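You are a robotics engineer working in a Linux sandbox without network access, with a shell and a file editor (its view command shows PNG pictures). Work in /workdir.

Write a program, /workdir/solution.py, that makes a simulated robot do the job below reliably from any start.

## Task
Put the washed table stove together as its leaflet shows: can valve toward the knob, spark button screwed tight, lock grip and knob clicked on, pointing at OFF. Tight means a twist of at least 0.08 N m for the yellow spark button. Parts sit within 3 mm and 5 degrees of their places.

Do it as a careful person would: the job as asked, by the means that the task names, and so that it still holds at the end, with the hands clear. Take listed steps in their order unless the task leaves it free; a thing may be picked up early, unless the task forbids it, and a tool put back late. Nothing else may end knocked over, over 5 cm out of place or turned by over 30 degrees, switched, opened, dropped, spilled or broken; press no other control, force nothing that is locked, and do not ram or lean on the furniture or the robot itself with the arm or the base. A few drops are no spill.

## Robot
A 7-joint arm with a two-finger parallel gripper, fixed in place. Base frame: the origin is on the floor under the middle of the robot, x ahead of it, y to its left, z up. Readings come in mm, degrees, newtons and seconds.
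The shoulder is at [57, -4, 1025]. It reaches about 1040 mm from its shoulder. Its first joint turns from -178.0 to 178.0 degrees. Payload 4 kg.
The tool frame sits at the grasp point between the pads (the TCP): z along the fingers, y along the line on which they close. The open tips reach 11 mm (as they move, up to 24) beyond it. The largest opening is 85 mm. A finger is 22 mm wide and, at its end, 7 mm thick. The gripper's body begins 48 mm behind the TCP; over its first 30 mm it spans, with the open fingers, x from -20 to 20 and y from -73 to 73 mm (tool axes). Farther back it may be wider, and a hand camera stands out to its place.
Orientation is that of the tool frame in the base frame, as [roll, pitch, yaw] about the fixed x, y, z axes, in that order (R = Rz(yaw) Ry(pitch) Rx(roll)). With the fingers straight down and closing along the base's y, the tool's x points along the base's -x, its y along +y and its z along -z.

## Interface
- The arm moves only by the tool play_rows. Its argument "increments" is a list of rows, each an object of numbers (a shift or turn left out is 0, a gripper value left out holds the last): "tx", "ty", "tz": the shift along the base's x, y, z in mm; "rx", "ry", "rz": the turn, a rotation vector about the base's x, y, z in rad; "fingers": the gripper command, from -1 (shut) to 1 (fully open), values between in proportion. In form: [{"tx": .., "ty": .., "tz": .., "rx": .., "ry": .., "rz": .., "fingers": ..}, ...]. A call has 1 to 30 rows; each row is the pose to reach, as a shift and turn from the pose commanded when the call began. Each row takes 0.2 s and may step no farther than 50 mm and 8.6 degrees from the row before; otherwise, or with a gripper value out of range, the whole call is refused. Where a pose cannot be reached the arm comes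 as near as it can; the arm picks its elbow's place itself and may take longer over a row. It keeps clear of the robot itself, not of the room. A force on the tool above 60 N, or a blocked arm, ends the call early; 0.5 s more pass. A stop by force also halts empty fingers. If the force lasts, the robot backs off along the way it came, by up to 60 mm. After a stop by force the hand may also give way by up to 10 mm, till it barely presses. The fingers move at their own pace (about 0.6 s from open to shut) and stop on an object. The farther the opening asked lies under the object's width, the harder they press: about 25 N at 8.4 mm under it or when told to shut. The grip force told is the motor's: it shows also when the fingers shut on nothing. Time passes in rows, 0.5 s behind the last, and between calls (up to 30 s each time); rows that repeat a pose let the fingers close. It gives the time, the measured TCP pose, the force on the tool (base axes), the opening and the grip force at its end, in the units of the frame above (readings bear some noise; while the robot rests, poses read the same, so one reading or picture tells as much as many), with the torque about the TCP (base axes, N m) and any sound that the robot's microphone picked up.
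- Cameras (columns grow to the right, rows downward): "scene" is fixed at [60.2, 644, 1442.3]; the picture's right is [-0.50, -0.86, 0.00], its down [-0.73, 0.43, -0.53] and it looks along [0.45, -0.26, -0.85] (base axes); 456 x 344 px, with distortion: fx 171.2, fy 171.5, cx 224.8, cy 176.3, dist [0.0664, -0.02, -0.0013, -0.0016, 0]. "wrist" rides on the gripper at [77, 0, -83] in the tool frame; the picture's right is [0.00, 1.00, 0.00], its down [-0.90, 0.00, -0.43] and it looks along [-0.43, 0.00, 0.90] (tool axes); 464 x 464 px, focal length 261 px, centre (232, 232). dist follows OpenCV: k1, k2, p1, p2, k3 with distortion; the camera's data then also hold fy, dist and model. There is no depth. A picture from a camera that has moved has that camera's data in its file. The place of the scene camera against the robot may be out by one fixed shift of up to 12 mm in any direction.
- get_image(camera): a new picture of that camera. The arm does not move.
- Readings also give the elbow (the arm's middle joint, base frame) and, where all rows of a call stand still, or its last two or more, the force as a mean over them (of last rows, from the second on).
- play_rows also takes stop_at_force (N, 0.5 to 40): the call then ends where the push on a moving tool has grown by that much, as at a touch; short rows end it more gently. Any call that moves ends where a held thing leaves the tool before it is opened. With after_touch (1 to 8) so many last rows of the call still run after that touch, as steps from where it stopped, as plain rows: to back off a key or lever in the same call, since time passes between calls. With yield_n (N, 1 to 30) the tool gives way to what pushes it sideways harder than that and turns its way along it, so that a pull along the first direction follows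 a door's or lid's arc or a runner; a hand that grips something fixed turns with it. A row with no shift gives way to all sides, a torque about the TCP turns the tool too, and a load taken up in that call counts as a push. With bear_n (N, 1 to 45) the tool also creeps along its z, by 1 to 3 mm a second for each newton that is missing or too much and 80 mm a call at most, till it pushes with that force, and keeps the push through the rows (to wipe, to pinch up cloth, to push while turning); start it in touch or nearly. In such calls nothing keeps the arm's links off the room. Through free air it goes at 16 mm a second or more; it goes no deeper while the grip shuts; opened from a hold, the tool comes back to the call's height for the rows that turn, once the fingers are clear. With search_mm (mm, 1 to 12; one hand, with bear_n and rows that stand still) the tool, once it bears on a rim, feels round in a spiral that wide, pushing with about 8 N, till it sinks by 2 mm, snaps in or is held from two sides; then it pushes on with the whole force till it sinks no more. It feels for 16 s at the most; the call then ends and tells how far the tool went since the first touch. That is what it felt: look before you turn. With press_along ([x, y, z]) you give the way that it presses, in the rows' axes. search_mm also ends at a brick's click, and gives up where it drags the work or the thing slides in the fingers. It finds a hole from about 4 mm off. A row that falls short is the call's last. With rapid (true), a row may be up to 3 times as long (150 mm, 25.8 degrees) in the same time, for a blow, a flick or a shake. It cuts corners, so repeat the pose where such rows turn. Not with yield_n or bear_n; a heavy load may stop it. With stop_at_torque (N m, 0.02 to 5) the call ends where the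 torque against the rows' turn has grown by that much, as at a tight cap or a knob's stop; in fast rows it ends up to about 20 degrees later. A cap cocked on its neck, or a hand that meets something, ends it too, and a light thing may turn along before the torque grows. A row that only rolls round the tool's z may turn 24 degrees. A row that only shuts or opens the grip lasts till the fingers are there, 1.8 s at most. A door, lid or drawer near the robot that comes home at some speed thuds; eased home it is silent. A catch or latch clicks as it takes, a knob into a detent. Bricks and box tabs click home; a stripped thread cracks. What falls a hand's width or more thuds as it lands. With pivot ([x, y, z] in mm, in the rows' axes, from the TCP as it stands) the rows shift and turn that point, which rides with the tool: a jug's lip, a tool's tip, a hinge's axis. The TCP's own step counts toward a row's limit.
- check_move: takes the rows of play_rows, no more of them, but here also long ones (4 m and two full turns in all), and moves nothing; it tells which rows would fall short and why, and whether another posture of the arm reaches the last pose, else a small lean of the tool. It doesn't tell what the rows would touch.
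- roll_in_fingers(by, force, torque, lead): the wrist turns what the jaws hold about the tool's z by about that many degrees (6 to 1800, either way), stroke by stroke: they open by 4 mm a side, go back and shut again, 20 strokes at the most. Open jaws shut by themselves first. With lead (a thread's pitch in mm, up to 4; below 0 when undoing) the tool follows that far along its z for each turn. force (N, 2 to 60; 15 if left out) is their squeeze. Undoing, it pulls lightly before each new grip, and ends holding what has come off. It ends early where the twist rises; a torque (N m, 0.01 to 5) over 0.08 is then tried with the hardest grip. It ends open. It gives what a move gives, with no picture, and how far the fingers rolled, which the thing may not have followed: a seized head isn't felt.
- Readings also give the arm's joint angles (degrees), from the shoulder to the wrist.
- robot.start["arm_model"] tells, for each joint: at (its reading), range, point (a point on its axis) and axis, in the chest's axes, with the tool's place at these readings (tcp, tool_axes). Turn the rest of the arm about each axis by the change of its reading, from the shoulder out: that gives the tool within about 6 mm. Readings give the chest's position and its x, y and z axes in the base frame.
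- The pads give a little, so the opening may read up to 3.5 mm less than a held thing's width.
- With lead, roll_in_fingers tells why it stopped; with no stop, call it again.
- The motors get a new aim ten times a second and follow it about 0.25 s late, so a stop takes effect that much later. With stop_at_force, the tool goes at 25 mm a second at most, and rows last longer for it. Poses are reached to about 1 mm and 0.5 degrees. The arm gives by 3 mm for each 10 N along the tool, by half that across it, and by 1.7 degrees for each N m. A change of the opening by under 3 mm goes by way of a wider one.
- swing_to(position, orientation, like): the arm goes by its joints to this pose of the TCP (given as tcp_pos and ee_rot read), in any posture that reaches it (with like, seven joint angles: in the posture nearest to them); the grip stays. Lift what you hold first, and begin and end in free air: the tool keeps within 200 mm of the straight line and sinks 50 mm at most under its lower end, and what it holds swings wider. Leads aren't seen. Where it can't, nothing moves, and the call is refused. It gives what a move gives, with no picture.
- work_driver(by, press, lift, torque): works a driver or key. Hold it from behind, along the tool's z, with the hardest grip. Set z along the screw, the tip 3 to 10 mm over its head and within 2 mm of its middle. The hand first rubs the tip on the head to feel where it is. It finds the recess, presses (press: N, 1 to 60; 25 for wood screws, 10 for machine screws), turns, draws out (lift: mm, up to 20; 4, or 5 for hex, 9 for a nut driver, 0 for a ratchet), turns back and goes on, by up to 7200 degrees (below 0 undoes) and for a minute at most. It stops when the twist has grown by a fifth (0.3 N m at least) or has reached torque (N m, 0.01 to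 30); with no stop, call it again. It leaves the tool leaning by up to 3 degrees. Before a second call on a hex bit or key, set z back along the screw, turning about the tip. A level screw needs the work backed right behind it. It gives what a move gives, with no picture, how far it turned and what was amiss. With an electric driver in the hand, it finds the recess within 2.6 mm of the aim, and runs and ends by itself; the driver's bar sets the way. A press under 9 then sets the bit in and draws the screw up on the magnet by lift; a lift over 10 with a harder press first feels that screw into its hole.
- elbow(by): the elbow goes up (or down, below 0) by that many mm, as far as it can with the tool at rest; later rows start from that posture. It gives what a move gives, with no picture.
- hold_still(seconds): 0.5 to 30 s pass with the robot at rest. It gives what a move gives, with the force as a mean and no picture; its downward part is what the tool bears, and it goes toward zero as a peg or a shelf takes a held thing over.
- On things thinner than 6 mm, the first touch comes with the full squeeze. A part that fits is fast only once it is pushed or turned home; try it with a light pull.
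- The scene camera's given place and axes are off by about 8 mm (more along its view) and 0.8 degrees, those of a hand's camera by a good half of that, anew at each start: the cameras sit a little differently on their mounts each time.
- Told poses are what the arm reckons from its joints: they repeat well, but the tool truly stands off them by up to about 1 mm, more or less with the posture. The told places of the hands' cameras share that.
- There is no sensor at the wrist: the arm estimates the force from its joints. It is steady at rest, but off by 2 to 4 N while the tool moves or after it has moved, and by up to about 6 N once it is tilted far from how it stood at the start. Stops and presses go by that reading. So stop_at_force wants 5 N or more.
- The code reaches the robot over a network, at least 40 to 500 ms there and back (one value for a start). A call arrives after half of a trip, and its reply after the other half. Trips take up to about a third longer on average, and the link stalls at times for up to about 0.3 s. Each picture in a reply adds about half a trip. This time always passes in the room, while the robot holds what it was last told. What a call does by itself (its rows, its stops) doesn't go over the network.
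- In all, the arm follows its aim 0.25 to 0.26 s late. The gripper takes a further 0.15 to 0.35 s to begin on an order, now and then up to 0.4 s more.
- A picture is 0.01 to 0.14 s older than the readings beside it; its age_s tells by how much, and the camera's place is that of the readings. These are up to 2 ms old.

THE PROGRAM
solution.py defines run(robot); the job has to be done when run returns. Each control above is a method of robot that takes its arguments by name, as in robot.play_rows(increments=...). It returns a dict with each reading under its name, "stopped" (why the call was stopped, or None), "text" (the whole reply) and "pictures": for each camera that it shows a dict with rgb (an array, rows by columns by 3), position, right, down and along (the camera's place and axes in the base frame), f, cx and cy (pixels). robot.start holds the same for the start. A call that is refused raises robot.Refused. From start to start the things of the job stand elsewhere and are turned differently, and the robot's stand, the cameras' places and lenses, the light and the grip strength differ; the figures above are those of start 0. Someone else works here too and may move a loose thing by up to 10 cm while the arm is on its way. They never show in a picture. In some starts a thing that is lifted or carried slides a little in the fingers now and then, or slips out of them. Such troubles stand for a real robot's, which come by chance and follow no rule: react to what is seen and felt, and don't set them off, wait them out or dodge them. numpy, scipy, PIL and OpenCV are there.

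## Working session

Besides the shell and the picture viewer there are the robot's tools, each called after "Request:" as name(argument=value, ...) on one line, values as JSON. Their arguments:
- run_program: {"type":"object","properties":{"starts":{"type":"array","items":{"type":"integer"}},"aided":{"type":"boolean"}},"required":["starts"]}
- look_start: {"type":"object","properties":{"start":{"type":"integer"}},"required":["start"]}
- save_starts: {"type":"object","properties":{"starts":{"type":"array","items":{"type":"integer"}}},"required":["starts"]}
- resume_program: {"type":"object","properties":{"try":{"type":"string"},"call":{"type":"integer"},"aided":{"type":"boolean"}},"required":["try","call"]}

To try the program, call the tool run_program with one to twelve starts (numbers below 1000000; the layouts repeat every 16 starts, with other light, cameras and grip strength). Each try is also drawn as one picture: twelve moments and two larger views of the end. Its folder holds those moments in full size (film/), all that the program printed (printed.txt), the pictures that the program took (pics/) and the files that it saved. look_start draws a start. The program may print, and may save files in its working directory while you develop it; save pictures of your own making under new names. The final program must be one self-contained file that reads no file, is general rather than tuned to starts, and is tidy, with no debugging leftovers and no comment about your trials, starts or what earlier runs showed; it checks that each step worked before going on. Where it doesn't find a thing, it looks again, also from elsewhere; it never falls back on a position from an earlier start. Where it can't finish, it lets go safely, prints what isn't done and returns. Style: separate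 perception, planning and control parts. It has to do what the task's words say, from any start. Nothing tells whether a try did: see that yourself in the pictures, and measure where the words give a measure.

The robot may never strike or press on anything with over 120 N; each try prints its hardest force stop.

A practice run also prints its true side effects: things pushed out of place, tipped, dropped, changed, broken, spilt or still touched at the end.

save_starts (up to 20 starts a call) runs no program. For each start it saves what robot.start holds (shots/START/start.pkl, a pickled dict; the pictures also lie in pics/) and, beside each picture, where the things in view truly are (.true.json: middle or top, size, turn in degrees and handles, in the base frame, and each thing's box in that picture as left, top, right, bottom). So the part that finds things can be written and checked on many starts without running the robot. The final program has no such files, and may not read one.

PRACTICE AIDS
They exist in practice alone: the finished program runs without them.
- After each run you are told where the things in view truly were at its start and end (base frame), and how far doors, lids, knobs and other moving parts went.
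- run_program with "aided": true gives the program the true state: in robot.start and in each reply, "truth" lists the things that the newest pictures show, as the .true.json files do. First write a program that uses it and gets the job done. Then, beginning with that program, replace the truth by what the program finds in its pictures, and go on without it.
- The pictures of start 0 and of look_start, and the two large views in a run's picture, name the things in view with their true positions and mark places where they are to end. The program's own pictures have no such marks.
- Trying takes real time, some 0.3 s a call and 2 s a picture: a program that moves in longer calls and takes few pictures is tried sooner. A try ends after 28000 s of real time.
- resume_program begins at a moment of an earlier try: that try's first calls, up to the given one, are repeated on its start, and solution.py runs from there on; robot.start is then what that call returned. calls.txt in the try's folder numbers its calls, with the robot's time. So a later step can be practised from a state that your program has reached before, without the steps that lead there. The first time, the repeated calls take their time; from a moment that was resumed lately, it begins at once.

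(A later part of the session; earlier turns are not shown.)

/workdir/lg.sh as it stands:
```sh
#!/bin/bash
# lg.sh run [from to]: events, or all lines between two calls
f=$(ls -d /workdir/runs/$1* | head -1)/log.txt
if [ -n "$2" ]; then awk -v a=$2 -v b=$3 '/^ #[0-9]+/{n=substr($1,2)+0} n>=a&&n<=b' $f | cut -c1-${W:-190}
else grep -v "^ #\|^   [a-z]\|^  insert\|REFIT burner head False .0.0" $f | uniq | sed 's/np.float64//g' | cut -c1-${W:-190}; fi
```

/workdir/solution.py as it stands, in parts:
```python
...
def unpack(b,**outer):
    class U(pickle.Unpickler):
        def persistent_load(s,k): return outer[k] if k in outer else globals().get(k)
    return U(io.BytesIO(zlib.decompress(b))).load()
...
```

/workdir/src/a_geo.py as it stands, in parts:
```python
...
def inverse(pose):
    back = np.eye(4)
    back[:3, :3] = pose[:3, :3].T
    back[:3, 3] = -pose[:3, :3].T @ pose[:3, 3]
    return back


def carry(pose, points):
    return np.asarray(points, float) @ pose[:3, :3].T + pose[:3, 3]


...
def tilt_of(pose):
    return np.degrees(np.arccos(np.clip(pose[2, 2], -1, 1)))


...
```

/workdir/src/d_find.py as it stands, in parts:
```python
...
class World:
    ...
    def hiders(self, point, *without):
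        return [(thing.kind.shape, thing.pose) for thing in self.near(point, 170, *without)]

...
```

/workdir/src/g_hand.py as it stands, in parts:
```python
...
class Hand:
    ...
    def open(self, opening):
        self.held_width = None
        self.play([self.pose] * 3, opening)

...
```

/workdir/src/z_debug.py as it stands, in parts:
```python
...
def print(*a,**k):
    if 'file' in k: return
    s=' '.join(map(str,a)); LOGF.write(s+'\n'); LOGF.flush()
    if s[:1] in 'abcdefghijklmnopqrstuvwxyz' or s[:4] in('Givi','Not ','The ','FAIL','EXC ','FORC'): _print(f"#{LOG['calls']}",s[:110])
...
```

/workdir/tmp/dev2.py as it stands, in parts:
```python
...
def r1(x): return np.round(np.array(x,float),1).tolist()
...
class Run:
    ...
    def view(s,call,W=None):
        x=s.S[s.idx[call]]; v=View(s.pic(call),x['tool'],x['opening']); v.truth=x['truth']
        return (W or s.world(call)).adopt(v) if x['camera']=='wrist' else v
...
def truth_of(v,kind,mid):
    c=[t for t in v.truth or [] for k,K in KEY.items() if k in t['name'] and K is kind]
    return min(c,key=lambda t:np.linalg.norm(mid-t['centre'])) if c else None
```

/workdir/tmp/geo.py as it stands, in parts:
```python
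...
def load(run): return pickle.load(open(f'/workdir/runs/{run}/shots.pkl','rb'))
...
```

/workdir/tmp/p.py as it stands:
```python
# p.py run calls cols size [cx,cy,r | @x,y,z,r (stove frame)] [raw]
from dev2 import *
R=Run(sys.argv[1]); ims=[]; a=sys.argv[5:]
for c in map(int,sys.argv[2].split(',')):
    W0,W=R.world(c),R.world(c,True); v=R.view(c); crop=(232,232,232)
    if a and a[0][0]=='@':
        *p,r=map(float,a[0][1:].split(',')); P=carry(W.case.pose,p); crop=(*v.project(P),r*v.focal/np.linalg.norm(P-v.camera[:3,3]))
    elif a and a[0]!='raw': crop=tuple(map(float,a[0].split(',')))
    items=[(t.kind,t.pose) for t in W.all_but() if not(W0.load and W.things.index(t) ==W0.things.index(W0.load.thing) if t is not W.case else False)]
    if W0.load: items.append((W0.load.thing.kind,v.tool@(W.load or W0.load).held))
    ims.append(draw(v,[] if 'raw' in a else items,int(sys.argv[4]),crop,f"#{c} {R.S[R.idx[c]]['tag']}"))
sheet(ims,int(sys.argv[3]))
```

```bash
cd /workdir && python -c "
import json;d=json.load(open('shots/3/pics/000_scene.true.json'));print(d.keys());print(json.dumps(d)[2500:])"; ls runs/018_start22 runs/018_start22/film; for n in 16 22 25 19; do grep -A40 "^PLAN.*gas can" runs/018_start$n/log.txt | grep -v "^ #.*pic\|stove case" | cut -c1-170 | awk '/^PLAN.*can cover/{exit} 1' | tail -22; done
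```

```text
dict_keys(['time_s', 'things'])
 "size": [20.0, 20.0, 25.0], "yaw": -90.0, "tilt": 0, "foot_top_z": [740.0, 765.0], "box": [133, 127, 142, 135]}, {"name": "yellow spark button", "centre": [494.0, 191.0, 753.0], "size": [28.0, 28.0, 27.0], "yaw": -61.0, "tilt": 0, "foot_top_z": [740.0, 767.0], "box": [172, 110, 181, 121]}]}
runs/018_start22:
calls.txt
film
film.png
log.txt
pics
printed.txt
shots.pkl
solution.py

runs/018_start22/film:
00_0s.png
01_24s.png
02_70s.png
03_97s.png
04_124s.png
05_157s.png
06_232s.png
07_297s.png
08_372s.png
09_479s.png
10_703s.png
11_811s.png
 #301 play_19 t=542 z=814.4 F=[-2.4 -1.5  1.9] w=84.9/0.1 q3=3  
 #302 play_3 t=543 z=814.8 F=[-2.7 -1.3  1.7] w=63.7/26.7 q3=3  
   refit gas can True [0.77, 0.04] [-0.2, -0.4, 0.0, 0.1, 0.1, -0.0] err [0.1, -0.0, -0.4] tilt 0.1/0
 #304 play_4 t=545 z=830.1 F=[-2.  -1.6 -0.1] w=63.7/27.1 q3=3  
 #305 play_2 t=546 z=839.5 F=[-2.4 -0.4 -0.3] w=63.7/26.9 q3=3  
 #306 play_30 t=553 z=882.3 F=[-1.  -1.3 -0.1] w=63.7/27.0 q3=-43  
 #307 play_18 t=557 z=870.0 F=[-2.5 -0.3 -0.9] w=63.7/26.2 q3=-58  
 #308 swing t=559 z=869.6 F=[-1.7 -2.5 -0.2] w=63.7/26.1 q3=-37  
 #309 swing t=561 z=869.7 F=[-0.8 -1.2 -1.5] w=63.7/27.0 q3=-18  
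 #310 swing t=563 z=869.7 F=[-1.7 -1.8 -1.4] w=63.7/27.2 q3=-3  
   held n=177 0.85/0.84 [0.0, 0.0, 0.0] 0.0deg over seat [-0.1, -0.2, 74.5] err [0.3, -0.1, 0.4] tilt 89.8/90
 #312 play_2 t=564 z=858.2 F=[-0.6 -2.1 -0.1] w=63.7/26.5 q3=-3  
   held n=177 0.83/0.84 [0.0, 0.0, 0.0] 0.0deg over seat [-1.2, -0.3, 63.4] err [0.6, -0.3, 0.3] tilt 90.1/90
 #314 play_2 t=566 z=851.1 F=[-0.4 -2.3 -0.1] w=63.7/26.5 q3=-5  
 #315 play_30 t=573 z=806.0 F=[-1.4 -1.2 -0.6] w=63.7/27.1 q3=-3  
 #316 play_1 t=574 z=805.8 F=[-2.3 -1.   0. ] w=63.7/26.6 q3=-3  
   held n=177 0.79/0.78 [0.0, 0.0, 0.0] 0.0deg over seat [-0.1, 0.3, 11.0] err [0.7, 0.3, -0.1] tilt 90.0/90
  insert gas can True 3 calls
 #318 play_3 t=577 z=805.7 F=[-2.9 -2.9  4.5] w=69.9/0.3 q3=-3  
 #319 play_4 t=578 z=819.7 F=[-2.  -1.8  2. ] w=69.9/0.1 q3=-4  
 #320 play_4 t=580 z=885.4 F=[-0.7  0.5  1.1] w=69.9/0.0 q3=-6  
 #321 play_3 t=581 z=885.5 F=[-0.7  0.4  1.4] w=85.1/0.1 q3=-6  
 #269 play_2 t=455 z=888.0 F=[ 1.3 -0.2 -0.1] w=85.2/0.0 q3=-18  
 #270 play_19 t=459 z=813.9 F=[ 0.2 -1.6  6.4] w=85.2/0.2 q3=-16  
 #271 play_3 t=461 z=813.9 F=[ 0.3 -2.   6.1] w=64.8/35.1 q3=-16  
   refit gas can True [0.5, 1.0] [0.0, -0.4, 0.0, 0.0, 0.0, 0.0] err [-0.9, -0.0, -1.4] tilt 0.0/0
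 #273 play_4 t=463 z=828.1 F=[ 0.   0.5 -1.9] w=64.8/34.6 q3=-16  
 #274 play_4 t=464 z=897.2 F=[ 1.5  0.5 -3.1] w=64.8/34.6 q3=-18  
 #275 play_25 t=470 z=871.0 F=[-1.3 -1.9 -0.5] w=64.8/34.7 q3=-18  
   held n=116 0.84/0.84 [0.0, -0.0, 0.0] 0.0deg over seat [0.1, 0.4, 77.0] err [-0.1, 0.4, -1.0] tilt 89.9/90
 #277 play_2 t=471 z=857.5 F=[-2.1 -0.3 -1.4] w=64.8/34.7 q3=-16  
   held n=116 0.82/0.82 [-0.0, -0.0, -0.0] 0.0deg over seat [0.2, -0.2, 63.6] err [-0.1, 0.8, -0.4] tilt 90.1/90
 #279 play_2 t=473 z=850.1 F=[-0.7  0.  -1. ] w=64.8/35.0 q3=-16  
 #280 play_30 t=479 z=805.4 F=[-0.7 -2.1 -1.6] w=64.8/34.6 q3=-10  
 #281 play_1 t=480 z=804.1 F=[-1.1 -0.9 -1.4] w=64.8/34.5 q3=-10  
   held n=116 0.81/0.84 [0.0, -0.0, 0.0] 0.0deg over seat [-0.3, 0.5, 10.3] err [-0.3, 0.6, -0.8] tilt 90.2/90
  insert gas can True 3 calls
 #283 play_3 t=482 z=805.1 F=[ 1.3 -1.   2.5] w=70.0/0.0 q3=-10  
 #284 play_4 t=483 z=819.1 F=[-2.2 -0.2 -0.9] w=70.0/0.1 q3=-12  
 #285 play_4 t=485 z=883.1 F=[-0.6  0.5 -0.6] w=70.0/0.0 q3=-18  
 #286 play_3 t=486 z=883.1 F=[-0.9 -0.1 -0.6] w=84.8/0.0 q3=-18  
   SITS gas can False [0.89, 1.0] [2.8, 0.4] [0.88, 1.0] [3.1, 0.3] err [0.9, 2.0, -0.0] tilt 90.0/90
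  REVIEW #287
 #288 play_7 t=489 z=937.6 F=[-0.9 -0.8  1. ] w=84.8/0.1 q3=-15  
 #295 play_4 t=518 z=895.4 F=[-1.6  0.6  0.8] w=84.8/0.1 q3=7  
   refit gas can True [0.53, 1.0] [1.2, 0.3, 0.0, 0.0, 0.0, 0.0] err [0.2, 0.1, -0.3] tilt 0.0/0
 #297 play_2 t=519 z=890.7 F=[-0.2  0.4  0.9] w=84.8/0.1 q3=7  
 #298 play_17 t=523 z=823.4 F=[-0.5 -0.6  2.9] w=84.8/0.0 q3=8  
 #299 play_3 t=525 z=823.6 F=[-0.6 -0.6  2.1] w=63.6/36.1 q3=8  
   refit gas can True [0.54, 1.0] [-0.3, -1.0, 0.0, -0.1, 0.0, -0.0] err [-0.0, -0.3, -0.3] tilt 0.1/0
 #301 play_4 t=527 z=839.0 F=[-0.2  0.4 -3. ] w=63.6/35.8 q3=8  
 #302 play_4 t=528 z=901.3 F=[ 0.3  0.5 -2.1] w=63.6/35.7 q3=8  
 #303 play_26 t=534 z=872.6 F=[-1.2  1.6 -1.6] w=63.6/35.5 q3=5  
   held n=109 0.83/0.83 [0.0, 0.0, 0.0] 0.0deg over seat [-0.3, -0.0, 76.9] err [1.3, -0.5, 0.9] tilt 89.8/90
 #305 play_2 t=535 z=859.7 F=[-1.3  0.7 -2.1] w=63.6/36.2 q3=4  
   held n=109 0.83/0.84 [0.0, 0.0, 0.0] 0.0deg over seat [-0.3, -0.4, 64.0] err [1.4, 0.0, 1.0] tilt 90.2/90
 #307 play_2 t=536 z=851.9 F=[-2.2  0.9 -1.3] w=63.6/35.9 q3=4  
 #308 play_30 t=543 z=806.9 F=[ 0.2  1.2 -2.5] w=63.6/35.0 q3=4  
 #309 play_1 t=544 z=804.8 F=[-0.3  1.4 -1.6] w=63.6/35.7 q3=4  
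   held n=109 0.81/0.81 [-0.0, 0.0, 0.0] 0.1deg over seat [0.4, 0.1, 9.1] err [1.2, 0.4, 1.1] tilt 89.5/89
  insert gas can True 3 calls
 #311 play_3 t=545 z=805.9 F=[-1.1  2.5  0.9] w=69.6/0.0 q3=4  
 #312 play_4 t=546 z=821.1 F=[-0.9  0.8 -0.1] w=70.0/0.0 q3=4  
 #313 play_4 t=548 z=884.3 F=[-0.8  1.9  0.1] w=70.0/0.0 q3=6  
 #314 play_3 t=549 z=884.4 F=[-1.2  1.2 -0.3] w=84.8/0.0 q3=6  
   sits gas can True [0.86, 1.0] [1.9, 1.2] [0.86, 1.0] [2.1, 1.2] err [2.7, 1.2, 1.0] tilt 90.0/90
 #250 play_4 t=384 z=894.5 F=[ 0.2 -2.9  3.2] w=85.2/0.1 q3=1  
   refit gas can True [0.8, 1.0] [-0.7, -0.0, 0.0, 0.0, 0.0, 0.0] err [-1.4, 1.3, -0.1] tilt 0.0/0
 #252 play_2 t=386 z=890.2 F=[-0.8 -1.1  2.6] w=85.2/0.1 q3=1  
 #253 play_20 t=390 z=814.0 F=[ 0.2 -3.2  3. ] w=85.2/0.0 q3=1  
 #254 play_3 t=392 z=814.1 F=[-0.1 -1.5  2.7] w=63.6/36.8 q3=1  
   refit gas can True [0.63, 1.0] [0.1, 0.9, 0.0, 0.1, 0.0, 0.0] err [-1.7, 0.9, -0.1] tilt 0.1/0
 #256 play_4 t=393 z=828.6 F=[ 0.4 -1.1 -0.8] w=63.6/37.4 q3=1  
 #257 play_4 t=394 z=901.8 F=[-0.9 -2.8  0.1] w=63.6/36.2 q3=1  
 #258 play_24 t=400 z=885.7 F=[-1.7  0.7 -2.1] w=63.6/37.3 q3=-14  
   held n=129 0.81/0.83 [0.0, -0.0, 0.0] 0.0deg over seat [0.4, -0.2, 90.1] err [-0.1, 0.4, 1.3] tilt 90.0/90
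 #260 play_3 t=401 z=858.8 F=[-0.4  0.5 -0.9] w=63.6/36.1 q3=-14  
   held n=129 0.82/0.83 [0.0, -0.0, 0.0] 0.0deg over seat [-0.1, -0.3, 63.8] err [-0.6, 0.3, 1.0] tilt 90.1/90
 #262 play_2 t=402 z=851.8 F=[-0.8  1.4 -2.6] w=63.6/36.4 q3=-13  
 #263 play_30 t=409 z=806.6 F=[-2.8 -0.6 -0.1] w=63.6/36.9 q3=-13  
 #264 play_1 t=410 z=804.5 F=[ 0.2 -1.  -2. ] w=63.6/37.1 q3=-13  
   held n=129 0.85/0.87 [-0.0, 0.0, -0.0] 0.0deg over seat [0.0, 0.3, 9.3] err [-0.4, 0.9, 1.5] tilt 90.0/90
  insert gas can True 3 calls
 #266 play_3 t=411 z=805.5 F=[ 0.8 -0.2  0.5] w=70.8/0.0 q3=-13  
 #267 play_4 t=413 z=820.2 F=[-2.1 -0.5 -0.4] w=70.8/0.0 q3=-13  
 #268 play_4 t=414 z=884.5 F=[-1.4 -0.3  0. ] w=70.8/0.1 q3=-14  
 #269 play_3 t=416 z=884.5 F=[-1.7 -0.7 -0.5] w=85.2/0.1 q3=-14  
   sits gas can True [0.83, 1.0] [1.6, 0.2] [0.89, 1.0] [2.0, 1.0] err [0.6, -1.2, 1.2] tilt 90.0/91
```

View /workdir/runs/018_start22/film.png

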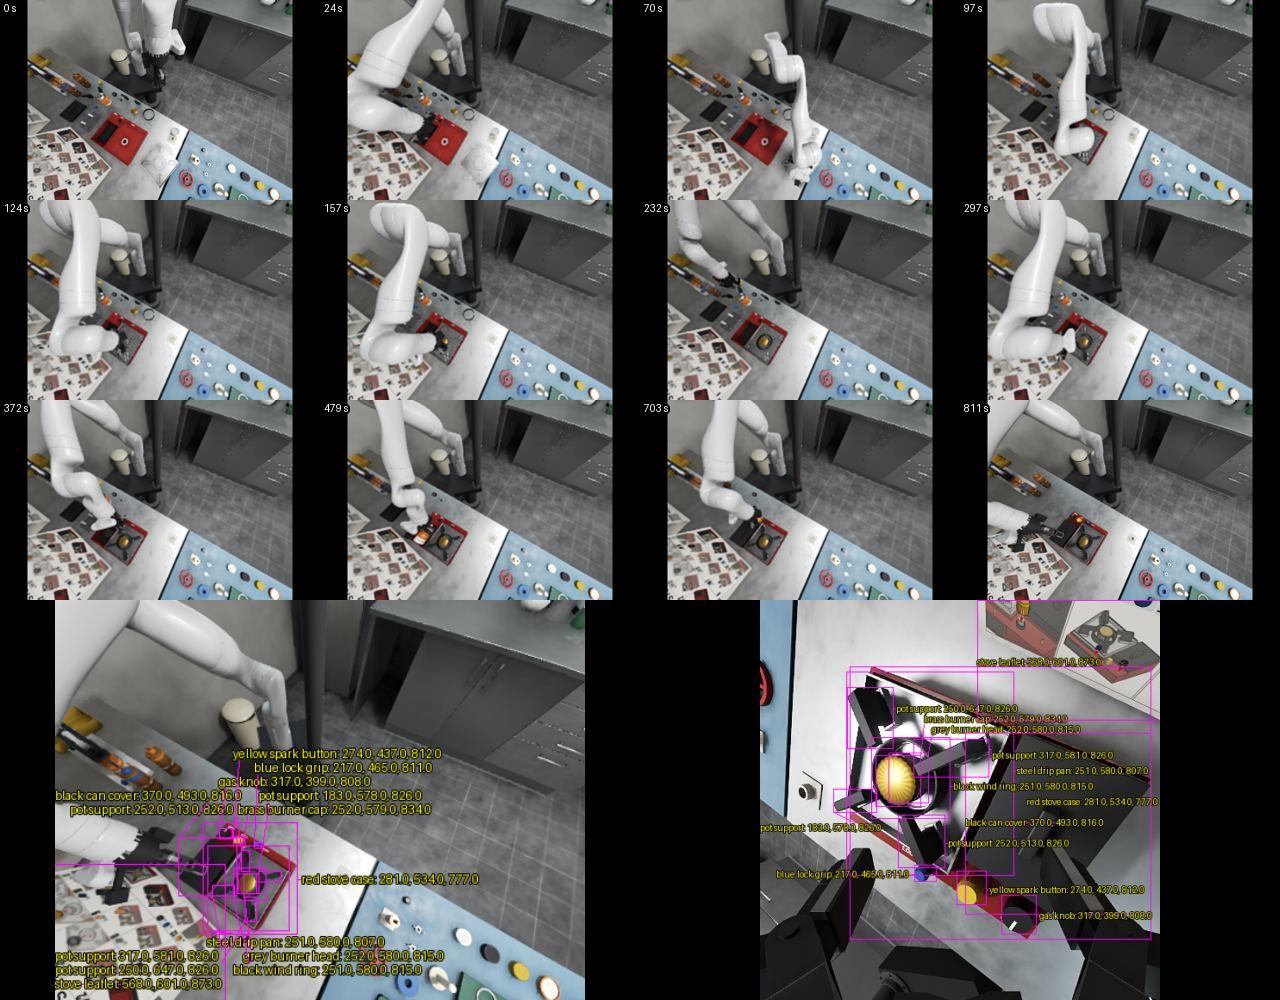

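```bash
cd /workdir && ./lg.sh 018_start31 166 204 | grep -v "^ #.*pic" | cut -c1-170; cd tmp; OMP_NUM_THREADS=1 python -c "
from dev2 import *
R=Run('018_start31'); print([c for c in R.calls if 165<c<215])"
```

```text
 #166 play_3 t=331 z=910.1 F=[ 0.4 -0.9 -1.8] w=85.1/0.1 q3=-2  
   refit stove case True [0.77, 1.0] [-0.2, 0.0, 0.0, 0.0, 0.0, 0.1] err [-0.5, -1.6, 3.1] tilt 0.0/0
   sits pot support True [0.67, 1.0] [0.3, 0.5] [0.71, 1.0] [0.6, 2.3] err [-0.2, -0.7, -0.1] tilt 0.1/0
PLAN #167 pot support 0s cost 0.0 grip 0.0 w11.5/29.5 lean 0>0 tilt 0>0 drop 0  [273.6, -251.9, 24.0]
 #168 play_29 t=338 z=895.9 F=[ 0.3  0.9 -1.6] w=29.7/0.0 q3=28  
 #169 swing t=341 z=896.0 F=[-1.3 -0.2 -0.7] w=29.7/0.1 q3=-1  
   refit pot support True [0.74, 1.0] [0.3, -0.3, 0.0, 0.0, 0.0, 0.3] err [-1.2, -0.6, 0.2] tilt 0.0/0
 #171 play_4 t=342 z=823.4 F=[-0.2 -1.8  0. ] w=29.7/0.1 q3=-0  
   refit pot support True [0.75, 1.0] [-0.2, -0.2, 0.0, 0.0, 0.0, -0.3] err [-1.2, -0.3, 0.2] tilt 0.0/0
 #173 play_2 t=344 z=818.0 F=[-0.8 -1.4 -0.7] w=29.7/0.1 q3=-1  
 #174 play_7 t=346 z=792.6 F=[-1.2 -1.8  0.9] w=29.7/0.0 q3=-0  
 #175 play_3 t=348 z=792.9 F=[-1.5 -1.6  1.8] w=12.0/40.7 q3=-0  
   refit pot support True [0.7, 1.0] [-0.0, -0.1, 0.0, 0.0, -0.0, -0.0] err [-1.2, -0.3, 0.2] tilt 0.0/0
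 #177 play_4 t=350 z=807.9 F=[-0.9 -0.8 -2. ] w=12.0/40.5 q3=-0  
 #178 play_2 t=351 z=817.3 F=[ 0.1  0.9 -2. ] w=12.0/40.5 q3=-1  
 #179 play_25 t=357 z=894.8 F=[ 0.6  0.5 -1.8] w=12.0/40.6 q3=7  
   held n=85 0.66/0.70 [0.0, 0.0, 0.0] 0.0deg over seat [0.7, 0.7, 41.3] err [-0.0, 0.1, -0.1] tilt 0.4/0
   refit stove case True [0.75, 1.0] [0.4, 0.6, 0.0, 0.0, 0.0, -0.1] err [-0.5, -1.6, 3.1] tilt 0.0/0
   REFIT stove case False [0.33, 1.0] [0.0, 0.0, 0.0, 0.0, 0.0, 0.0] err [-0.5, -1.6, 3.1] tilt 0.0/0
   refit drip pan True [0.91, 0.98] [0.2, 0.7, -0.0, -0.0, -0.0, -0.2] err [-0.6, -1.0, 0.1] tilt 0.1/0
 #181 play_2 t=358 z=879.1 F=[-1.2 -0.8 -1.9] w=12.0/40.7 q3=6  
   held n=85 0.62/0.65 [0.0, 0.0, 0.0] 0.0deg over seat [-0.0, -0.3, 24.2] err [-0.5, 0.4, -0.2] tilt 0.1/0
   REFIT stove case False [0.42, 1.0] [0.2, 0.3, 0.0, 0.0, 0.0, 0.0] err [-0.5, -1.6, 3.1] tilt 0.0/0
 #183 play_4 t=360 z=893.7 F=[-1.9 -0.6 -2.7] w=12.0/40.7 q3=6  
 #184 play_2 t=362 z=895.4 F=[-1.9 -1.5 -3.6] w=12.0/40.2 q3=6  
  FIND_STOVE_AGAIN #184
 #186 play_12 t=365 z=1005.9 F=[-2.9 -0.5 -1.2] w=12.0/41.0 q3=8  
   SLID n=85 0.63/0.82 [-0.8, 0.4, 3.6] 1.8deg over seat [139.5, -141.2, 148.0] err [-0.9, -0.6, -0.4] tilt 1.9/2
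 #188 play_6 t=368 z=1005.0 F=[-2.6 -0.9 -1.2] w=12.0/41.1 q3=8  
   held n=85 0.84/0.85 [0.0, -0.0, 0.0] 0.0deg over seat [209.0, -211.1, 147.1] err [-1.5, -0.5, -1.3] tilt 1.9/2
 #190 play_10 t=371 z=1005.1 F=[-1.3 -0.1 -1.5] w=12.0/40.6 q3=7  
   held n=85 0.84/0.83 [-0.0, -0.0, -0.0] 0.0deg over seat [68.7, -70.7, 147.7] err [-1.8, -0.1, -0.7] tilt 1.9/2
   refit stove case True [0.76, 1.0] [-0.0, 0.2, 0.0, 0.0, 0.0, -0.0] err [-0.4, -1.4, 3.1] tilt 0.0/0
 #192 play_8 t=374 z=898.8 F=[-1.2 -2.2 -2.2] w=12.0/40.8 q3=7  
   SLID n=85 0.36/0.83 [3.4, -0.9, -3.6] 4.3deg over seat [3.3, 1.7, 45.4] err [2.0, 0.6, 3.0] tilt 4.4/0
   refit stove case True [0.76, 1.0] [0.2, 0.2, 0.0, 0.0, 0.0, -0.1] err [-0.4, -1.4, 3.1] tilt 0.0/0
   refit stove case True [0.72, 1.0] [0.0, 0.0, 0.0, 0.0, 0.0, -0.0] err [-0.3, -1.4, 3.1] tilt 0.0/0
   refit drip pan True [0.9, 0.94] [-0.3, 0.1, 0.0, 0.0, 0.0, 0.0] err [-0.5, -0.7, 0.1] tilt 0.1/0
 #194 play_2 t=375 z=879.1 F=[-2.1 -1.6 -2.3] w=12.0/40.6 q3=6  
   SLID n=85 0.53/0.77 [3.8, -0.9, -4.4] 5.3deg over seat [3.8, 1.5, 28.5] err [6.4, 2.5, 7.1] tilt 5.9/4
   refit stove case True [0.74, 1.0] [0.2, 0.2, 0.0, 0.0, 0.0, -0.0] err [-0.4, -1.4, 3.1] tilt 0.0/0
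   refit stove case True [0.79, 1.0] [0.3, 0.3, 0.0, 0.0, 0.0, -0.1] err [0.0, -1.3, 3.1] tilt 0.0/0
   refit drip pan True [0.89, 0.93] [-0.1, -0.3, 0.0, -0.0, -0.0, -0.1] err [-0.2, -0.6, 0.1] tilt 0.1/0
 #196 play_2 t=377 z=870.8 F=[ 0.  -1.2  2.3] w=12.0/40.8 q3=4  
 #197 play_14 t=379 z=870.9 F=[-0.3 -2.6  0.5] w=12.0/40.4 q3=4 stopped in row 6: the force on the tool changed by as much as was aske 
   SLID n=85 0.58/0.83 [2.7, -0.6, -3.0] 1.1deg over seat [2.8, 1.5, 21.6] err [9.8, 2.6, 9.2] tilt 0.7/10
 #199 play_4 t=381 z=870.5 F=[-0.6  0.9  8. ] w=12.0/40.7 q3=4  
 #200 play_16 t=383 z=870.8 F=[-0.6 -0.3  1. ] w=12.0/41.0 q3=4 stopped in row 5: the force on the tool changed by as much as was aske 
   SLID n=85 0.59/0.79 [3.7, -0.8, -4.6] 5.1deg over seat [7.3, 1.9, 25.5] err [14.2, 4.1, 13.1] tilt 5.4/9
 #202 play_5 t=385 z=870.6 F=[ 1.9 -1.6  9.9] w=12.0/40.4 q3=3  
 #203 play_18 t=387 z=871.2 F=[-0.5 -2.1  0.8] w=12.0/41.0 q3=3 stopped in row 5: the force on the tool changed by as much as was aske 
   held n=85 0.71/0.72 [0.0, 0.0, -0.0] 0.0deg over seat [-1.0, 1.3, 24.1] err [14.9, 4.4, 11.6] tilt 0.5/14
[167, 170, 172, 176, 180, 182, 185, 187, 189, 191, 193, 195, 198, 201, 204, 207, 210, 213]
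```

```bash
cd /workdir/tmp; OMP_NUM_THREADS=1 python p.py 018_start31 176,180,182,187,193,195 3 420 232,320,110
```

```text
(no output)
```

View /workdir/tmp/v.png

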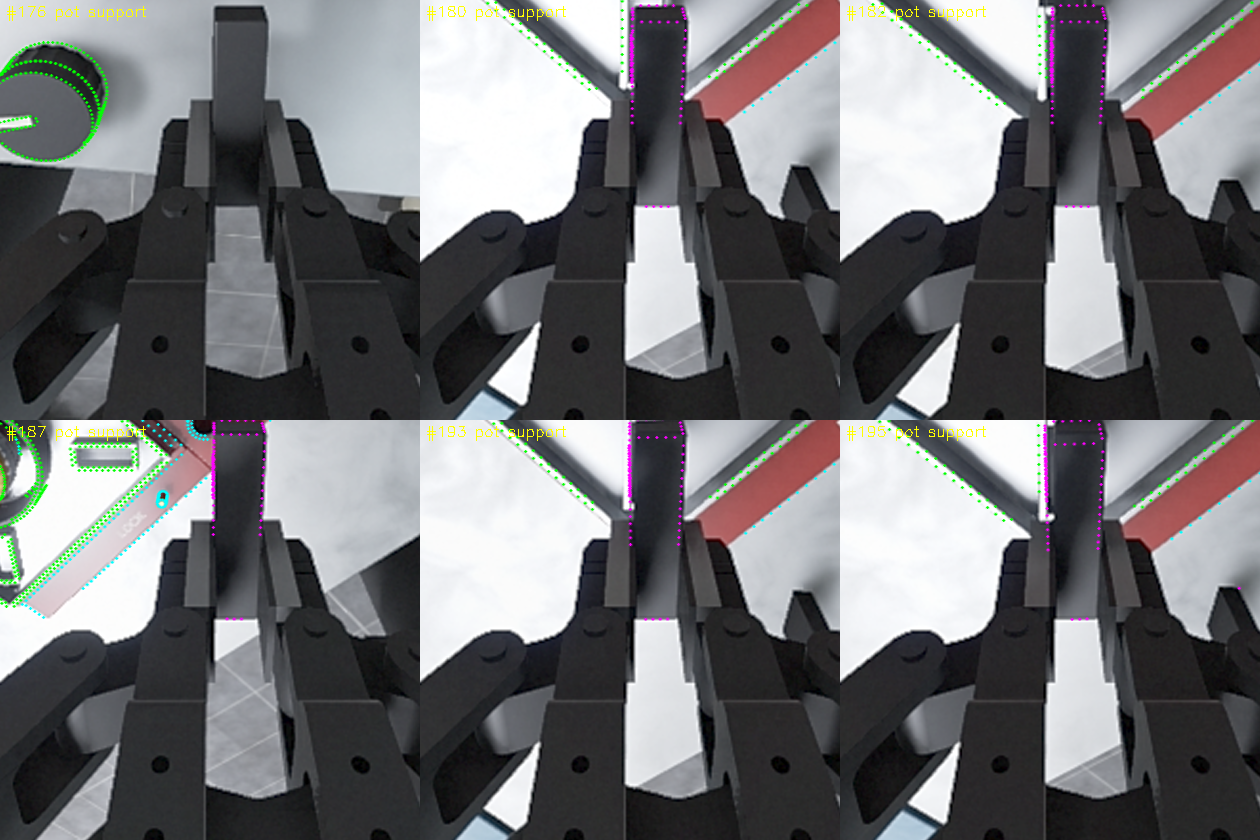

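```bash
cd /workdir; for n in 16 17 19 25 27 28 29; do echo "== $n"; awk '/^PLAN/{buf=$0"\n"; next} /held|SLID|stopped in|refit drip/{buf=buf $0 "\n"} /INSERT pot/{printf "%s%s\n",buf,$0}' runs/018_start$n/log.txt | sed 's/stopped in row/STOP/; s/: the force.*//; s/\[[^]]*\] 0.[0-9]deg//' | cut -c1-150; done
```

```text
== 16
PLAN #202 pot support 0s cost 2.0 grip 0.1 w11.5/29.5 lean 15>15 tilt 0>0 drop 0  [131.9, -166.1, 24.0]
   held n=38 0.68/0.68  over seat [0.1, -0.4, 41.0] err [0.6, -0.2, -0.7] tilt 0.2/0
   refit drip pan True [0.9, 0.94] [-0.1, 0.2, 0.0, -0.0, 0.0, -0.2] err [-0.2, -0.7, -0.3] tilt 0.1/0
   held n=38 0.71/0.70  over seat [-0.3, 0.3, 23.6] err [0.6, -0.5, -0.0] tilt 0.5/0
   refit drip pan True [0.91, 0.99] [0.0, 0.2, 0.0, -0.0, 0.0, -0.1] err [-0.2, -0.7, -0.3] tilt 0.1/0
 #219 play_13 t=392 z=864.7 F=[-2.  -1.7  1.7] w=12.0/26.5 q3=-18 STOP 9
   held n=38 0.73/0.74  over seat [-0.8, 0.5, 12.3] err [1.0, -0.1, -0.3] tilt 0.2/0
 #222 play_12 t=396 z=864.7 F=[-1.6 -1.8  2.1] w=12.0/27.0 q3=-18 STOP 7
   held n=38 0.67/0.70  over seat [-1.9, -1.2, 12.3] err [1.0, 0.2, -0.4] tilt 0.4/0
   held n=38 0.64/0.65  over seat [0.9, 0.1, 0.3] err [0.7, 0.4, -0.4] tilt 0.1/0
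  INSERT pot support True 8 calls
== 17
PLAN #173 pot support 0s cost 0.0 grip 0.0 w11.5/29.5 lean 0>0 tilt 0>0 drop 0  [29.8, -209.3, 24.0]
   held n=68 0.81/0.81  over seat [-0.7, 0.3, 43.1] err [1.1, -1.0, -0.4] tilt 0.1/0
   refit drip pan True [0.88, 1.0] [-0.4, -0.2, 0.0, 0.0, -0.0, -0.1] err [-0.2, -1.1, 0.0] tilt 0.1/0
   held n=68 0.76/0.77  over seat [0.1, -0.1, 23.9] err [0.8, -1.0, 0.4] tilt 0.3/0
   refit drip pan True [0.9, 0.97] [-0.3, -0.1, 0.0, 0.0, -0.0, -0.1] err [-0.2, -1.0, 0.0] tilt 0.1/0
 #189 play_13 t=392 z=865.6 F=[-1.2 -1.   2.9] w=12.1/27.4 q3=-9 STOP 7
   held n=68 0.79/0.79  over seat [0.3, 0.8, 12.4] err [1.1, -1.0, -0.1] tilt 0.1/0
 #192 play_13 t=397 z=865.6 F=[-0.3 -0.7  2.6] w=12.1/27.7 q3=-9 STOP 8
   held n=68 0.78/0.79  over seat [-0.7, 1.1, 12.7] err [1.1, -0.7, 0.2] tilt 0.4/0
   held n=68 0.72/0.72  over seat [0.9, 0.7, 0.5] err [0.7, -1.1, 0.0] tilt 0.1/0
  INSERT pot support True 8 calls
PLAN #201 pot support 0s cost 0.0 grip 0.0 w11.5/29.5 lean 0>0 tilt 0>0 drop 0  [-371.0, -272.6, 24.0]
   held n=48 0.79/0.79  over seat [-0.1, 0.2, 42.6] err [0.4, -0.7, 0.3] tilt 0.3/0
   refit drip pan True [0.92, 1.0] [-0.0, 0.0, -0.0, -0.0, 0.0, 0.0] err [-0.1, -0.7, 0.0] tilt 0.1/0
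   held n=48 0.79/0.79  over seat [0.6, 0.6, 24.3] err [0.1, -1.1, -0.0] tilt 0.3/0
   refit drip pan True [0.94, 1.0] [0.2, 0.0, 0.0, -0.0, 0.0, 0.0] err [-0.0, -0.7, 0.0] tilt 0.1/0
 #217 play_12 t=435 z=865.5 F=[-0.6  0.1 -0.8] w=12.1/28.1 q3=10 STOP 8
   held n=48 0.79/0.78  over seat [0.8, 0.8, 11.7] err [0.3, -0.9, 0.4] tilt 0.3/0
 #220 play_13 t=440 z=866.3 F=[-0.5 -1.2  0.9] w=12.1/28.1 q3=9 STOP 8
   held n=48 0.77/0.77  over seat [0.5, 1.5, 12.4] err [0.0, -1.2, 0.1] tilt 0.8/1
   held n=48 0.79/0.79  over seat [0.0, -1.1, 0.4] err [-0.4, -0.8, 0.1] tilt 0.4/1
  INSERT pot support True 8 calls
== 19
PLAN #125 pot support 1s cost 0.4 grip 0.4 w11.5/29.5 lean 25>25 tilt 0>0 drop 0  [91.7, -189.7, 24.0]
   held n=29 0.64/0.64  over seat [-0.2, -0.2, 40.3] err [-1.2, 0.4, -0.0] tilt 0.4/0
   refit drip pan True [0.77, 0.8] [-0.1, -0.0, 0.0, 0.0, 0.0, 0.1] err [-0.9, 0.8, 0.1] tilt 0.0/0
   held n=29 0.63/0.69  over seat [0.5, -0.4, 24.4] err [-0.8, 0.4, 0.1] tilt 0.2/0
   refit drip pan True [0.83, 0.75] [0.1, 0.0, -0.0, 0.0, 0.0, 0.1] err [-0.9, 0.7, 0.1] tilt 0.0/0
 #144 play_13 t=239 z=864.2 F=[-0.9  1.7  0.9] w=12.0/36.7 q3=15 STOP 9
   held n=29 0.65/0.58  over seat [1.1, 0.9, 12.5] err [-0.3, 0.6, 0.2] tilt 0.2/0
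 #147 play_13 t=243 z=863.8 F=[-1.3  0.2  0.2] w=12.0/37.2 q3=14 STOP 11
   held n=29 0.57/0.60  over seat [0.4, 2.0, 12.2] err [-0.9, 0.6, -0.2] tilt 0.6/1
   held n=29 0.55/0.59  over seat [0.5, -0.2, 0.3] err [-0.8, 0.5, -0.0] tilt 0.4/0
  INSERT pot support True 8 calls
== 25
PLAN #115 pot support 1s cost 0.1 grip 0.1 w11.5/29.5 lean 10>10 tilt 0>0 drop 0  [326.9, -160.6, 24.0]
   held n=61 0.83/0.82  over seat [1.1, 0.2, 40.5] err [1.7, -0.8, 0.1] tilt 0.5/0
   refit drip pan True [0.82, 0.45] [0.1, 0.2, -0.0, -0.0, -0.0, -0.1] err [1.4, 0.1, -0.1] tilt 0.3/0
   held n=61 0.77/0.79  over seat [0.6, -0.1, 24.0] err [1.6, -0.2, 0.7] tilt 0.5/0
   refit drip pan True [0.78, 0.43] [0.1, 1.3, -0.0, -0.0, -0.0, -0.1] err [0.7, -0.6, -0.1] tilt 0.3/0
 #136 play_12 t=215 z=866.5 F=[-0.8 -0.1  1.1] w=12.0/35.6 q3=-2 STOP 8
   held n=61 0.68/0.63  over seat [0.1, -0.2, 12.6] err [1.4, 0.0, 0.2] tilt 0.1/0
   held n=61 0.58/0.53  over seat [0.8, 0.9, 0.8] err [1.2, -0.9, 0.5] tilt 0.6/0
  INSERT pot support True 5 calls
== 27
PLAN #137 pot support 1s cost 0.2 grip 0.2 w11.5/29.5 lean 20>20 tilt 0>0 drop 0  [5.3, -154.9, 24.0]
   held n=25 0.51/0.51  over seat [-0.2, -0.2, 41.3] err [-0.6, -1.3, -0.8] tilt 0.4/1
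   refit drip pan True [0.85, 1.0] [-0.0, -0.1, 0.0, -0.0, 0.0, -0.0] err [-0.3, -0.9, -0.6] tilt 0.1/0
   held n=25 0.48/0.62  over seat [-0.4, 0.2, 24.5] err [-0.9, -0.8, -0.6] tilt 0.1/0
   refit drip pan True [0.86, 1.0] [-0.0, -0.0, -0.0, -0.0, 0.0, -0.1] err [-0.3, -0.9, -0.6] tilt 0.1/0
 #155 play_12 t=295 z=864.5 F=[-0.8  0.1  0.9] w=11.9/22.9 q3=-3 STOP 9
   held n=25 0.55/0.55  over seat [0.9, 0.8, 12.4] err [-0.5, -1.2, -0.7] tilt 0.2/0
   held n=25 0.56/0.55  over seat [-0.0, 1.3, 0.3] err [-0.4, -0.7, -0.8] tilt 0.1/0
  INSERT pot support True 5 calls
== 28
PLAN #149 pot support 1s cost 0.2 grip 0.1 w11.5/29.5 lean 15>15 tilt 0>0 drop 0  [54.0, -243.5, 24.0]
   held n=52 0.65/0.65  over seat [0.2, -0.6, 40.1] err [0.4, 0.3, -0.8] tilt 0.6/1
   refit drip pan True [0.83, 1.0] [0.2, 0.2, -0.0, 0.0, -0.0, 0.0] err [-0.6, 0.2, -0.6] tilt 0.2/0
   held n=52 0.68/0.68  over seat [-0.3, 0.5, 24.6] err [0.0, 0.3, -0.2] tilt 0.3/0
   refit drip pan True [0.86, 1.0] [0.2, 0.2, -0.0, 0.0, -0.0, 0.0] err [-0.7, 0.2, -0.6] tilt 0.2/0
 #166 play_12 t=274 z=864.9 F=[-1.9  1.   1.2] w=11.9/38.6 q3=-15 STOP 8
   held n=52 0.64/0.64  over seat [0.7, -1.0, 12.0] err [-0.1, -0.2, -0.8] tilt 0.6/0
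   held n=52 0.62/0.62  over seat [-0.1, 0.2, 0.1] err [0.1, 0.1, -0.7] tilt 0.1/0
  INSERT pot support True 5 calls
== 29
PLAN #188 pot support 0s cost 2.0 grip 0.0 w11.5/29.5 lean 0>0 tilt 0>0 drop 0  [328.1, -258.9, 24.0]
   held n=47 0.74/0.74  over seat [-0.6, -0.0, 40.8] err [-0.4, 1.1, -1.2] tilt 0.1/0
   refit drip pan True [0.92, 1.0] [0.1, -0.2, -0.0, -0.0, 0.0, -0.1] err [-0.3, 0.6, -0.6] tilt 0.0/0
   held n=47 0.77/0.78  over seat [0.7, -0.2, 23.9] err [-0.2, 0.8, -1.1] tilt 0.0/0
   refit drip pan True [0.94, 1.0] [0.1, -0.6, -0.0, -0.0, 0.0, -0.0] err [-0.1, 0.8, -0.6] tilt 0.0/0
 #204 play_13 t=384 z=865.4 F=[-0.6 -1.8  3.5] w=11.9/34.0 q3=1 STOP 8
   held n=47 0.77/0.75  over seat [0.7, 1.1, 12.2] err [-0.2, 1.1, -0.8] tilt 0.0/0
 #207 play_12 t=388 z=865.4 F=[-1.8 -3.   2.8] w=11.9/33.6 q3=1 STOP 7
   held n=47 0.75/0.75  over seat [0.2, 1.9, 12.4] err [-0.6, 1.0, -0.6] tilt 0.0/0
 #210 play_12 t=393 z=865.5 F=[ 1.6 -1.5  2.3] w=11.9/34.1 q3=1 STOP 8
   held n=47 0.77/0.76  over seat [0.7, -0.9, 12.1] err [-0.1, 1.2, -0.9] tilt 0.0/0
 #213 play_12 t=398 z=865.3 F=[ 2.1 -2.7  2.9] w=11.9/34.2 q3=1 STOP 8
   held n=47 0.72/0.78  over seat [1.3, 1.2, 12.2] err [-0.5, 1.3, -0.8] tilt 0.2/0
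   held n=47 0.73/0.74  over seat [-0.9, -0.2, 0.1] err [-0.7, 0.9, -0.9] tilt 0.3/0
  INSERT pot support True 14 calls
```

```bash
cd /workdir; cp -r src tmp/src_ctx5; cat > tmp/t20.py <<'EOF'
# gather carries: (run, kind, grip view, thing pose, touch, [(call, view, hiders)])
from dev2 import *
def carries(prefix,kinds=None):
    for d in sorted(glob.glob(f'/workdir/runs/{prefix}*')):
        R=Run(os.path.basename(d)); Ws=[x['world'] and unpack(x['world'],room=None) for x in R.S]
        i=0
        while i<len(Ws)-1:
            if Ws[i] and not Ws[i].load and Ws[i+1].load and (kinds is None or Ws[i+1].load.thing.kind in kinds):
                L=Ws[i+1].load; v0=R.view(R.calls[i],Ws[i]); j=i+1; seq=[]
                while j<len(Ws) and Ws[j].load:
                    v=R.view(R.calls[j],Ws[j]); seq.append((R.calls[j],v,Ws[j].hiders(v.tool[:3,3]))); j+=1
                yield d[-2:],R.calls[i],L,v0,seq
                i=j
            else: i+=1
def true_in_tool(v,kind,held):
    t=truth_of(v,kind,carry(v.tool@held,kind.middle))
    return (carry(inverse(v.tool),t['centre']),t['tilt']) if t else (np.full(3,np.nan),np.nan)
if __name__=='__main__':
    for name,c0,L,v0,seq in carries(sys.argv[1]):
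        k=L.thing.kind; p0,_=true_in_tool(v0,k,L.held); out=[]
        for c,v,h in seq[:8]:
            p,tl=true_in_tool(v,k,L.held); d=v.tool[:3,:3]@(p-p0); out.append((c,r1(d),tl,round(tilt_of(v.tool@L.held))))
        if any(np.linalg.norm(d)>1.9 or abs(tl-t2)>1 for c,d,tl,t2 in out): print(name,k.name,c0,out)
EOF
cd tmp; OMP_NUM_THREADS=1 timeout 550 python t20.py 018
```

```text
17 burner cap 80 [(86, [-0.2, 1.9, -0.0], 0, 0), (88, [-0.4, 1.9, 0.5], 0, 0), (91, [-0.1, 1.2, -0.3], 0, 0)]
17 pot support 129 [(135, [-0.6, 1.5, -0.4], 0, 0), (137, [-0.1, 1.9, -0.2], 0, 0), (140, [-0.5, 1.4, -0.0], 0, 0)]
17 can cover 289 [(293, [0.2, 1.2, -0.7], 0, 0), (295, [-0.0, 1.2, -1.1], 0, 0), (298, [0.9, 1.6, -0.1], 4, 1), (301, [1.2, 2.0, -0.5], 4, 3), (304, [1.7, 2.3, -0.7], 0, 6)]
19 pot support 187 [(191, [2.0, 0.4, -0.4], 0, 0), (193, [1.4, 0.3, 0.1], 0, 0), (196, [1.4, -0.5, -0.3], 0, 0)]
21 wind ring 102 [(108, [0.9, 2.3, -0.9], 1, 1), (110, [0.9, 2.1, -0.5], 0, 0), (113, [0.7, 2.5, 0.4], 0, 0)]
21 gas can 247 [(251, [1.0, 1.1, 1.3], 90, 90), (253, [0.9, 1.1, 1.1], 90, 90), (257, [0.7, 1.0, 1.0], 90, 90)]
22 gas can 272 [(276, [0.6, 1.0, 1.7], 90, 90), (278, [0.6, 0.6, 1.1], 90, 90), (282, [0.8, 0.8, 1.4], 90, 90)]
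23 burner head 75 [(79, [-0.4, -1.4, -1.1], 1, 0), (81, [-0.8, -2.0, -0.0], 1, 0), (84, [-1.1, -1.7, -0.1], 0, 0)]
23 pot support 190 [(194, [-0.9, -0.1, -4.4], 5, 0), (196, [-0.7, 0.7, -5.0], 4, 0), (199, [-0.5, -0.1, -5.4], 5, 0), (202, [0.5, 0.1, -4.8], 15, 19), (205, [0.3, 0.3, -5.5], 15, 19), (208, [0.2, 0.5, -5.3], 15, 19), (211, [0.4, 0.2, -5.1], 14, 19), (214, [0.9, -0.0, -4.7], 14, 19)]
25 pot support 126 [(132, [-1.3, 1.5, -0.2], 0, 1), (134, [-1.2, 0.9, -0.8], 0, 1), (137, [-1.0, 0.6, -0.3], 0, 0), (140, [-0.8, 1.5, -0.5], 0, 1)]
25 pot support 198 [(205, [-2.1, 1.1, -0.7], 1, 1), (207, [-2.3, 0.9, -0.4], 1, 1), (210, [-1.9, 0.6, -0.4], 1, 0)]
25 can cradle 226 [(233, [-1.9, 1.3, 0.3], 0, 0), (235, [-2.9, 1.1, 0.1], 0, 0), (239, [-1.9, 1.4, -0.3], 0, 0)]
25 gas can 300 [(304, [-1.3, 0.9, -1.1], 90, 90), (306, [-1.3, 0.4, -1.2], 90, 90), (310, [-1.1, 0.1, -1.3], 89, 90)]
25 can cover 323 [(327, [-0.1, 0.6, -3.0], 0, 0), (329, [0.3, 0.5, -2.7], 1, 0), (332, [0.4, 1.0, -2.2], 4, 1), (335, [0.9, 1.8, -2.6], 3, 3), (338, [0.8, 0.7, -2.1], 4, 6), (341, [1.2, 0.8, -2.3], 2, 1), (344, [-0.1, 0.9, -1.5], 2, 2), (347, [-0.4, 1.3, -1.9], 2, 2)]
25 lock grip 433 [(437, [0.3, 1.2, -0.6], 0, 0), (439, [-0.1, 0.3, 0.1], 0, 0), (442, [0.1, 1.3, -0.5], 1, 0), (445, [0.1, 1.0, -0.7], 3, 0), (448, [0.4, 1.2, 0.2], 1, 0)]
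26 pot support 130 [(137, [-1.3, 1.4, -0.4], 0, 1), (139, [-0.8, 0.8, 0.2], 0, 0), (142, [-1.2, 1.2, -0.4], 0, 0)]
26 lock grip 378 [(382, [-1.9, -0.1, -0.4], 0, 0), (384, [-1.1, -0.0, -0.4], 0, 0), (387, [-1.0, -0.5, 0.0], 1, 0), (390, [-1.8, -0.4, -0.9], 0, 0), (393, [-1.5, -0.5, 0.0], 0, 0)]
27 wind ring 122 [(127, [1.3, 2.1, 0.1], 0, 0), (129, [1.3, 0.8, 0.1], 0, 0), (132, [1.3, 1.8, 0.1], 0, 0)]
27 pot support 145 [(151, [1.3, 1.6, 0.3], 1, 0), (153, [1.6, 1.2, 0.0], 0, 0), (156, [1.2, 1.5, 0.2], 0, 0), (159, [1.1, 1.0, 0.3], 0, 0)]
27 can cover 297 [(301, [0.6, -0.2, -0.7], 0, 0), (303, [0.6, -0.4, -0.5], 0, 0), (306, [0.5, 0.7, -0.6], 4, 1), (309, [1.8, 0.9, -0.6], 4, 3), (312, [0.9, 1.2, -0.8], 0, 7)]
27 battery 327 [(331, [-0.3, -0.1, -0.3], 1, 0), (333, [-0.7, -0.1, 0.2], 2, 0), (336, [-0.8, -0.1, 0.3], 1, 0), (339, [-0.3, 0.4, 0.4], 1, 1)]
27 spark button 356 [(360, [-0.4, -0.0, -0.2], 0, 0), (362, [-0.5, -1.1, -0.4], 0, 0), (365, [-0.0, -1.3, 0.0], 6, 0), (368, [-0.2, -0.5, -0.5], 2, 6), (371, [0.2, -0.7, 0.3], 1, 6), (374, [0.1, -0.6, -0.3], 1, 6), (377, [0.2, -0.3, 0.1], 0, 6)]
27 lock grip 400 [(404, [-0.8, 1.6, -0.6], 2, 0), (406, [-0.3, 1.3, -0.1], 2, 0), (409, [-0.1, 1.0, 0.2], 1, 0)]
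27 gas knob 424 [(430, [0.1, 2.1, -0.1], 0, 0), (432, [0.6, 2.0, 0.3], 1, 0), (435, [0.5, 1.9, 0.5], 0, 0), (438, [0.5, 2.0, 0.5], 0, 0), (441, [0.4, 1.2, 0.3], 0, 0)]
28 pot support 209 [(213, [-0.2, 1.0, -3.1], 2, 0), (215, [0.3, 0.6, -2.9], 2, 0), (218, [0.1, 1.1, -3.1], 2, 0)]
28 can cradle 234 [(241, [0.8, 0.2, 0.4], 0, 0), (243, [0.8, 0.7, 0.3], 0, 0), (247, [1.7, 1.2, -0.5], 0, 1)]
29 burner head 55 [(60, [0.9, -1.1, -0.5], 1, 0), (62, [1.0, -1.4, -0.6], 0, 0), (65, [1.5, -1.6, -0.4], 0, 0)]
29 burner cap 80 [(85, [2.4, -0.2, -0.1], 0, 0), (87, [2.1, -0.4, -0.4], 0, 0), (90, [1.6, -0.0, -0.2], 0, 0)]
29 wind ring 103 [(107, [0.6, -1.6, -1.1], 1, 0), (109, [1.1, -1.9, -0.5], 1, 0), (112, [1.3, -1.9, -0.1], 0, 0)]
29 pot support 173 [(178, [0.3, -2.5, 0.2], 0, 0), (180, [0.2, -1.6, 0.4], 0, 0), (183, [-0.2, -1.8, 0.3], 1, 0)]
29 gas can 255 [(259, [1.0, -1.1, 1.4], 90, 90), (261, [1.0, -1.3, 1.1], 90, 90), (265, [1.3, -1.5, 1.2], 90, 90)]
29 lock grip 355 [(359, [1.4, -1.3, -0.1], 0, 1), (361, [1.2, -0.9, -0.7], 1, 0), (364, [1.0, -1.0, -0.1], 1, 0)]
31 pot support 176 [(180, [-1.0, 0.6, 0.3], 0, 0), (182, [-0.5, 0.3, 0.4], 0, 0), (185, [-0.5, 0.4, -2.6], 2, 0), (187, [-0.9, 0.7, -3.0], 2, 0), (189, [-0.4, 0.7, -2.1], 2, 0), (191, [-0.0, 0.2, -2.7], 2, 0), (193, [-0.5, 0.8, -2.8], 0, 2), (195, [-1.1, 0.2, -2.8], 4, 2)]
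31 pot support 415 [(421, [-0.2, 0.6, 0.1], 0, 0), (423, [-0.6, 1.1, -0.3], 15, 15), (426, [-0.3, 0.4, -0.2], 15, 15), (428, [-0.0, 1.2, 0.6], 15, 15), (430, [-0.1, 1.3, 0.4], 15, 15), (432, [0.6, 1.5, -0.4], 15, 15), (434, [0.2, 1.1, -6.4], 11, 9), (436, [0.8, 1.4, -6.1], 2, 0)]
31 can cover 527 [(531, [-0.6, 0.9, -0.9], 0, 0), (533, [-0.6, 0.3, -0.9], 0, 0), (536, [-0.8, 0.5, -0.7], 1, 1), (539, [-0.6, 1.1, -0.3], 2, 0), (542, [-0.2, 1.1, -0.8], 1, 0)]
```

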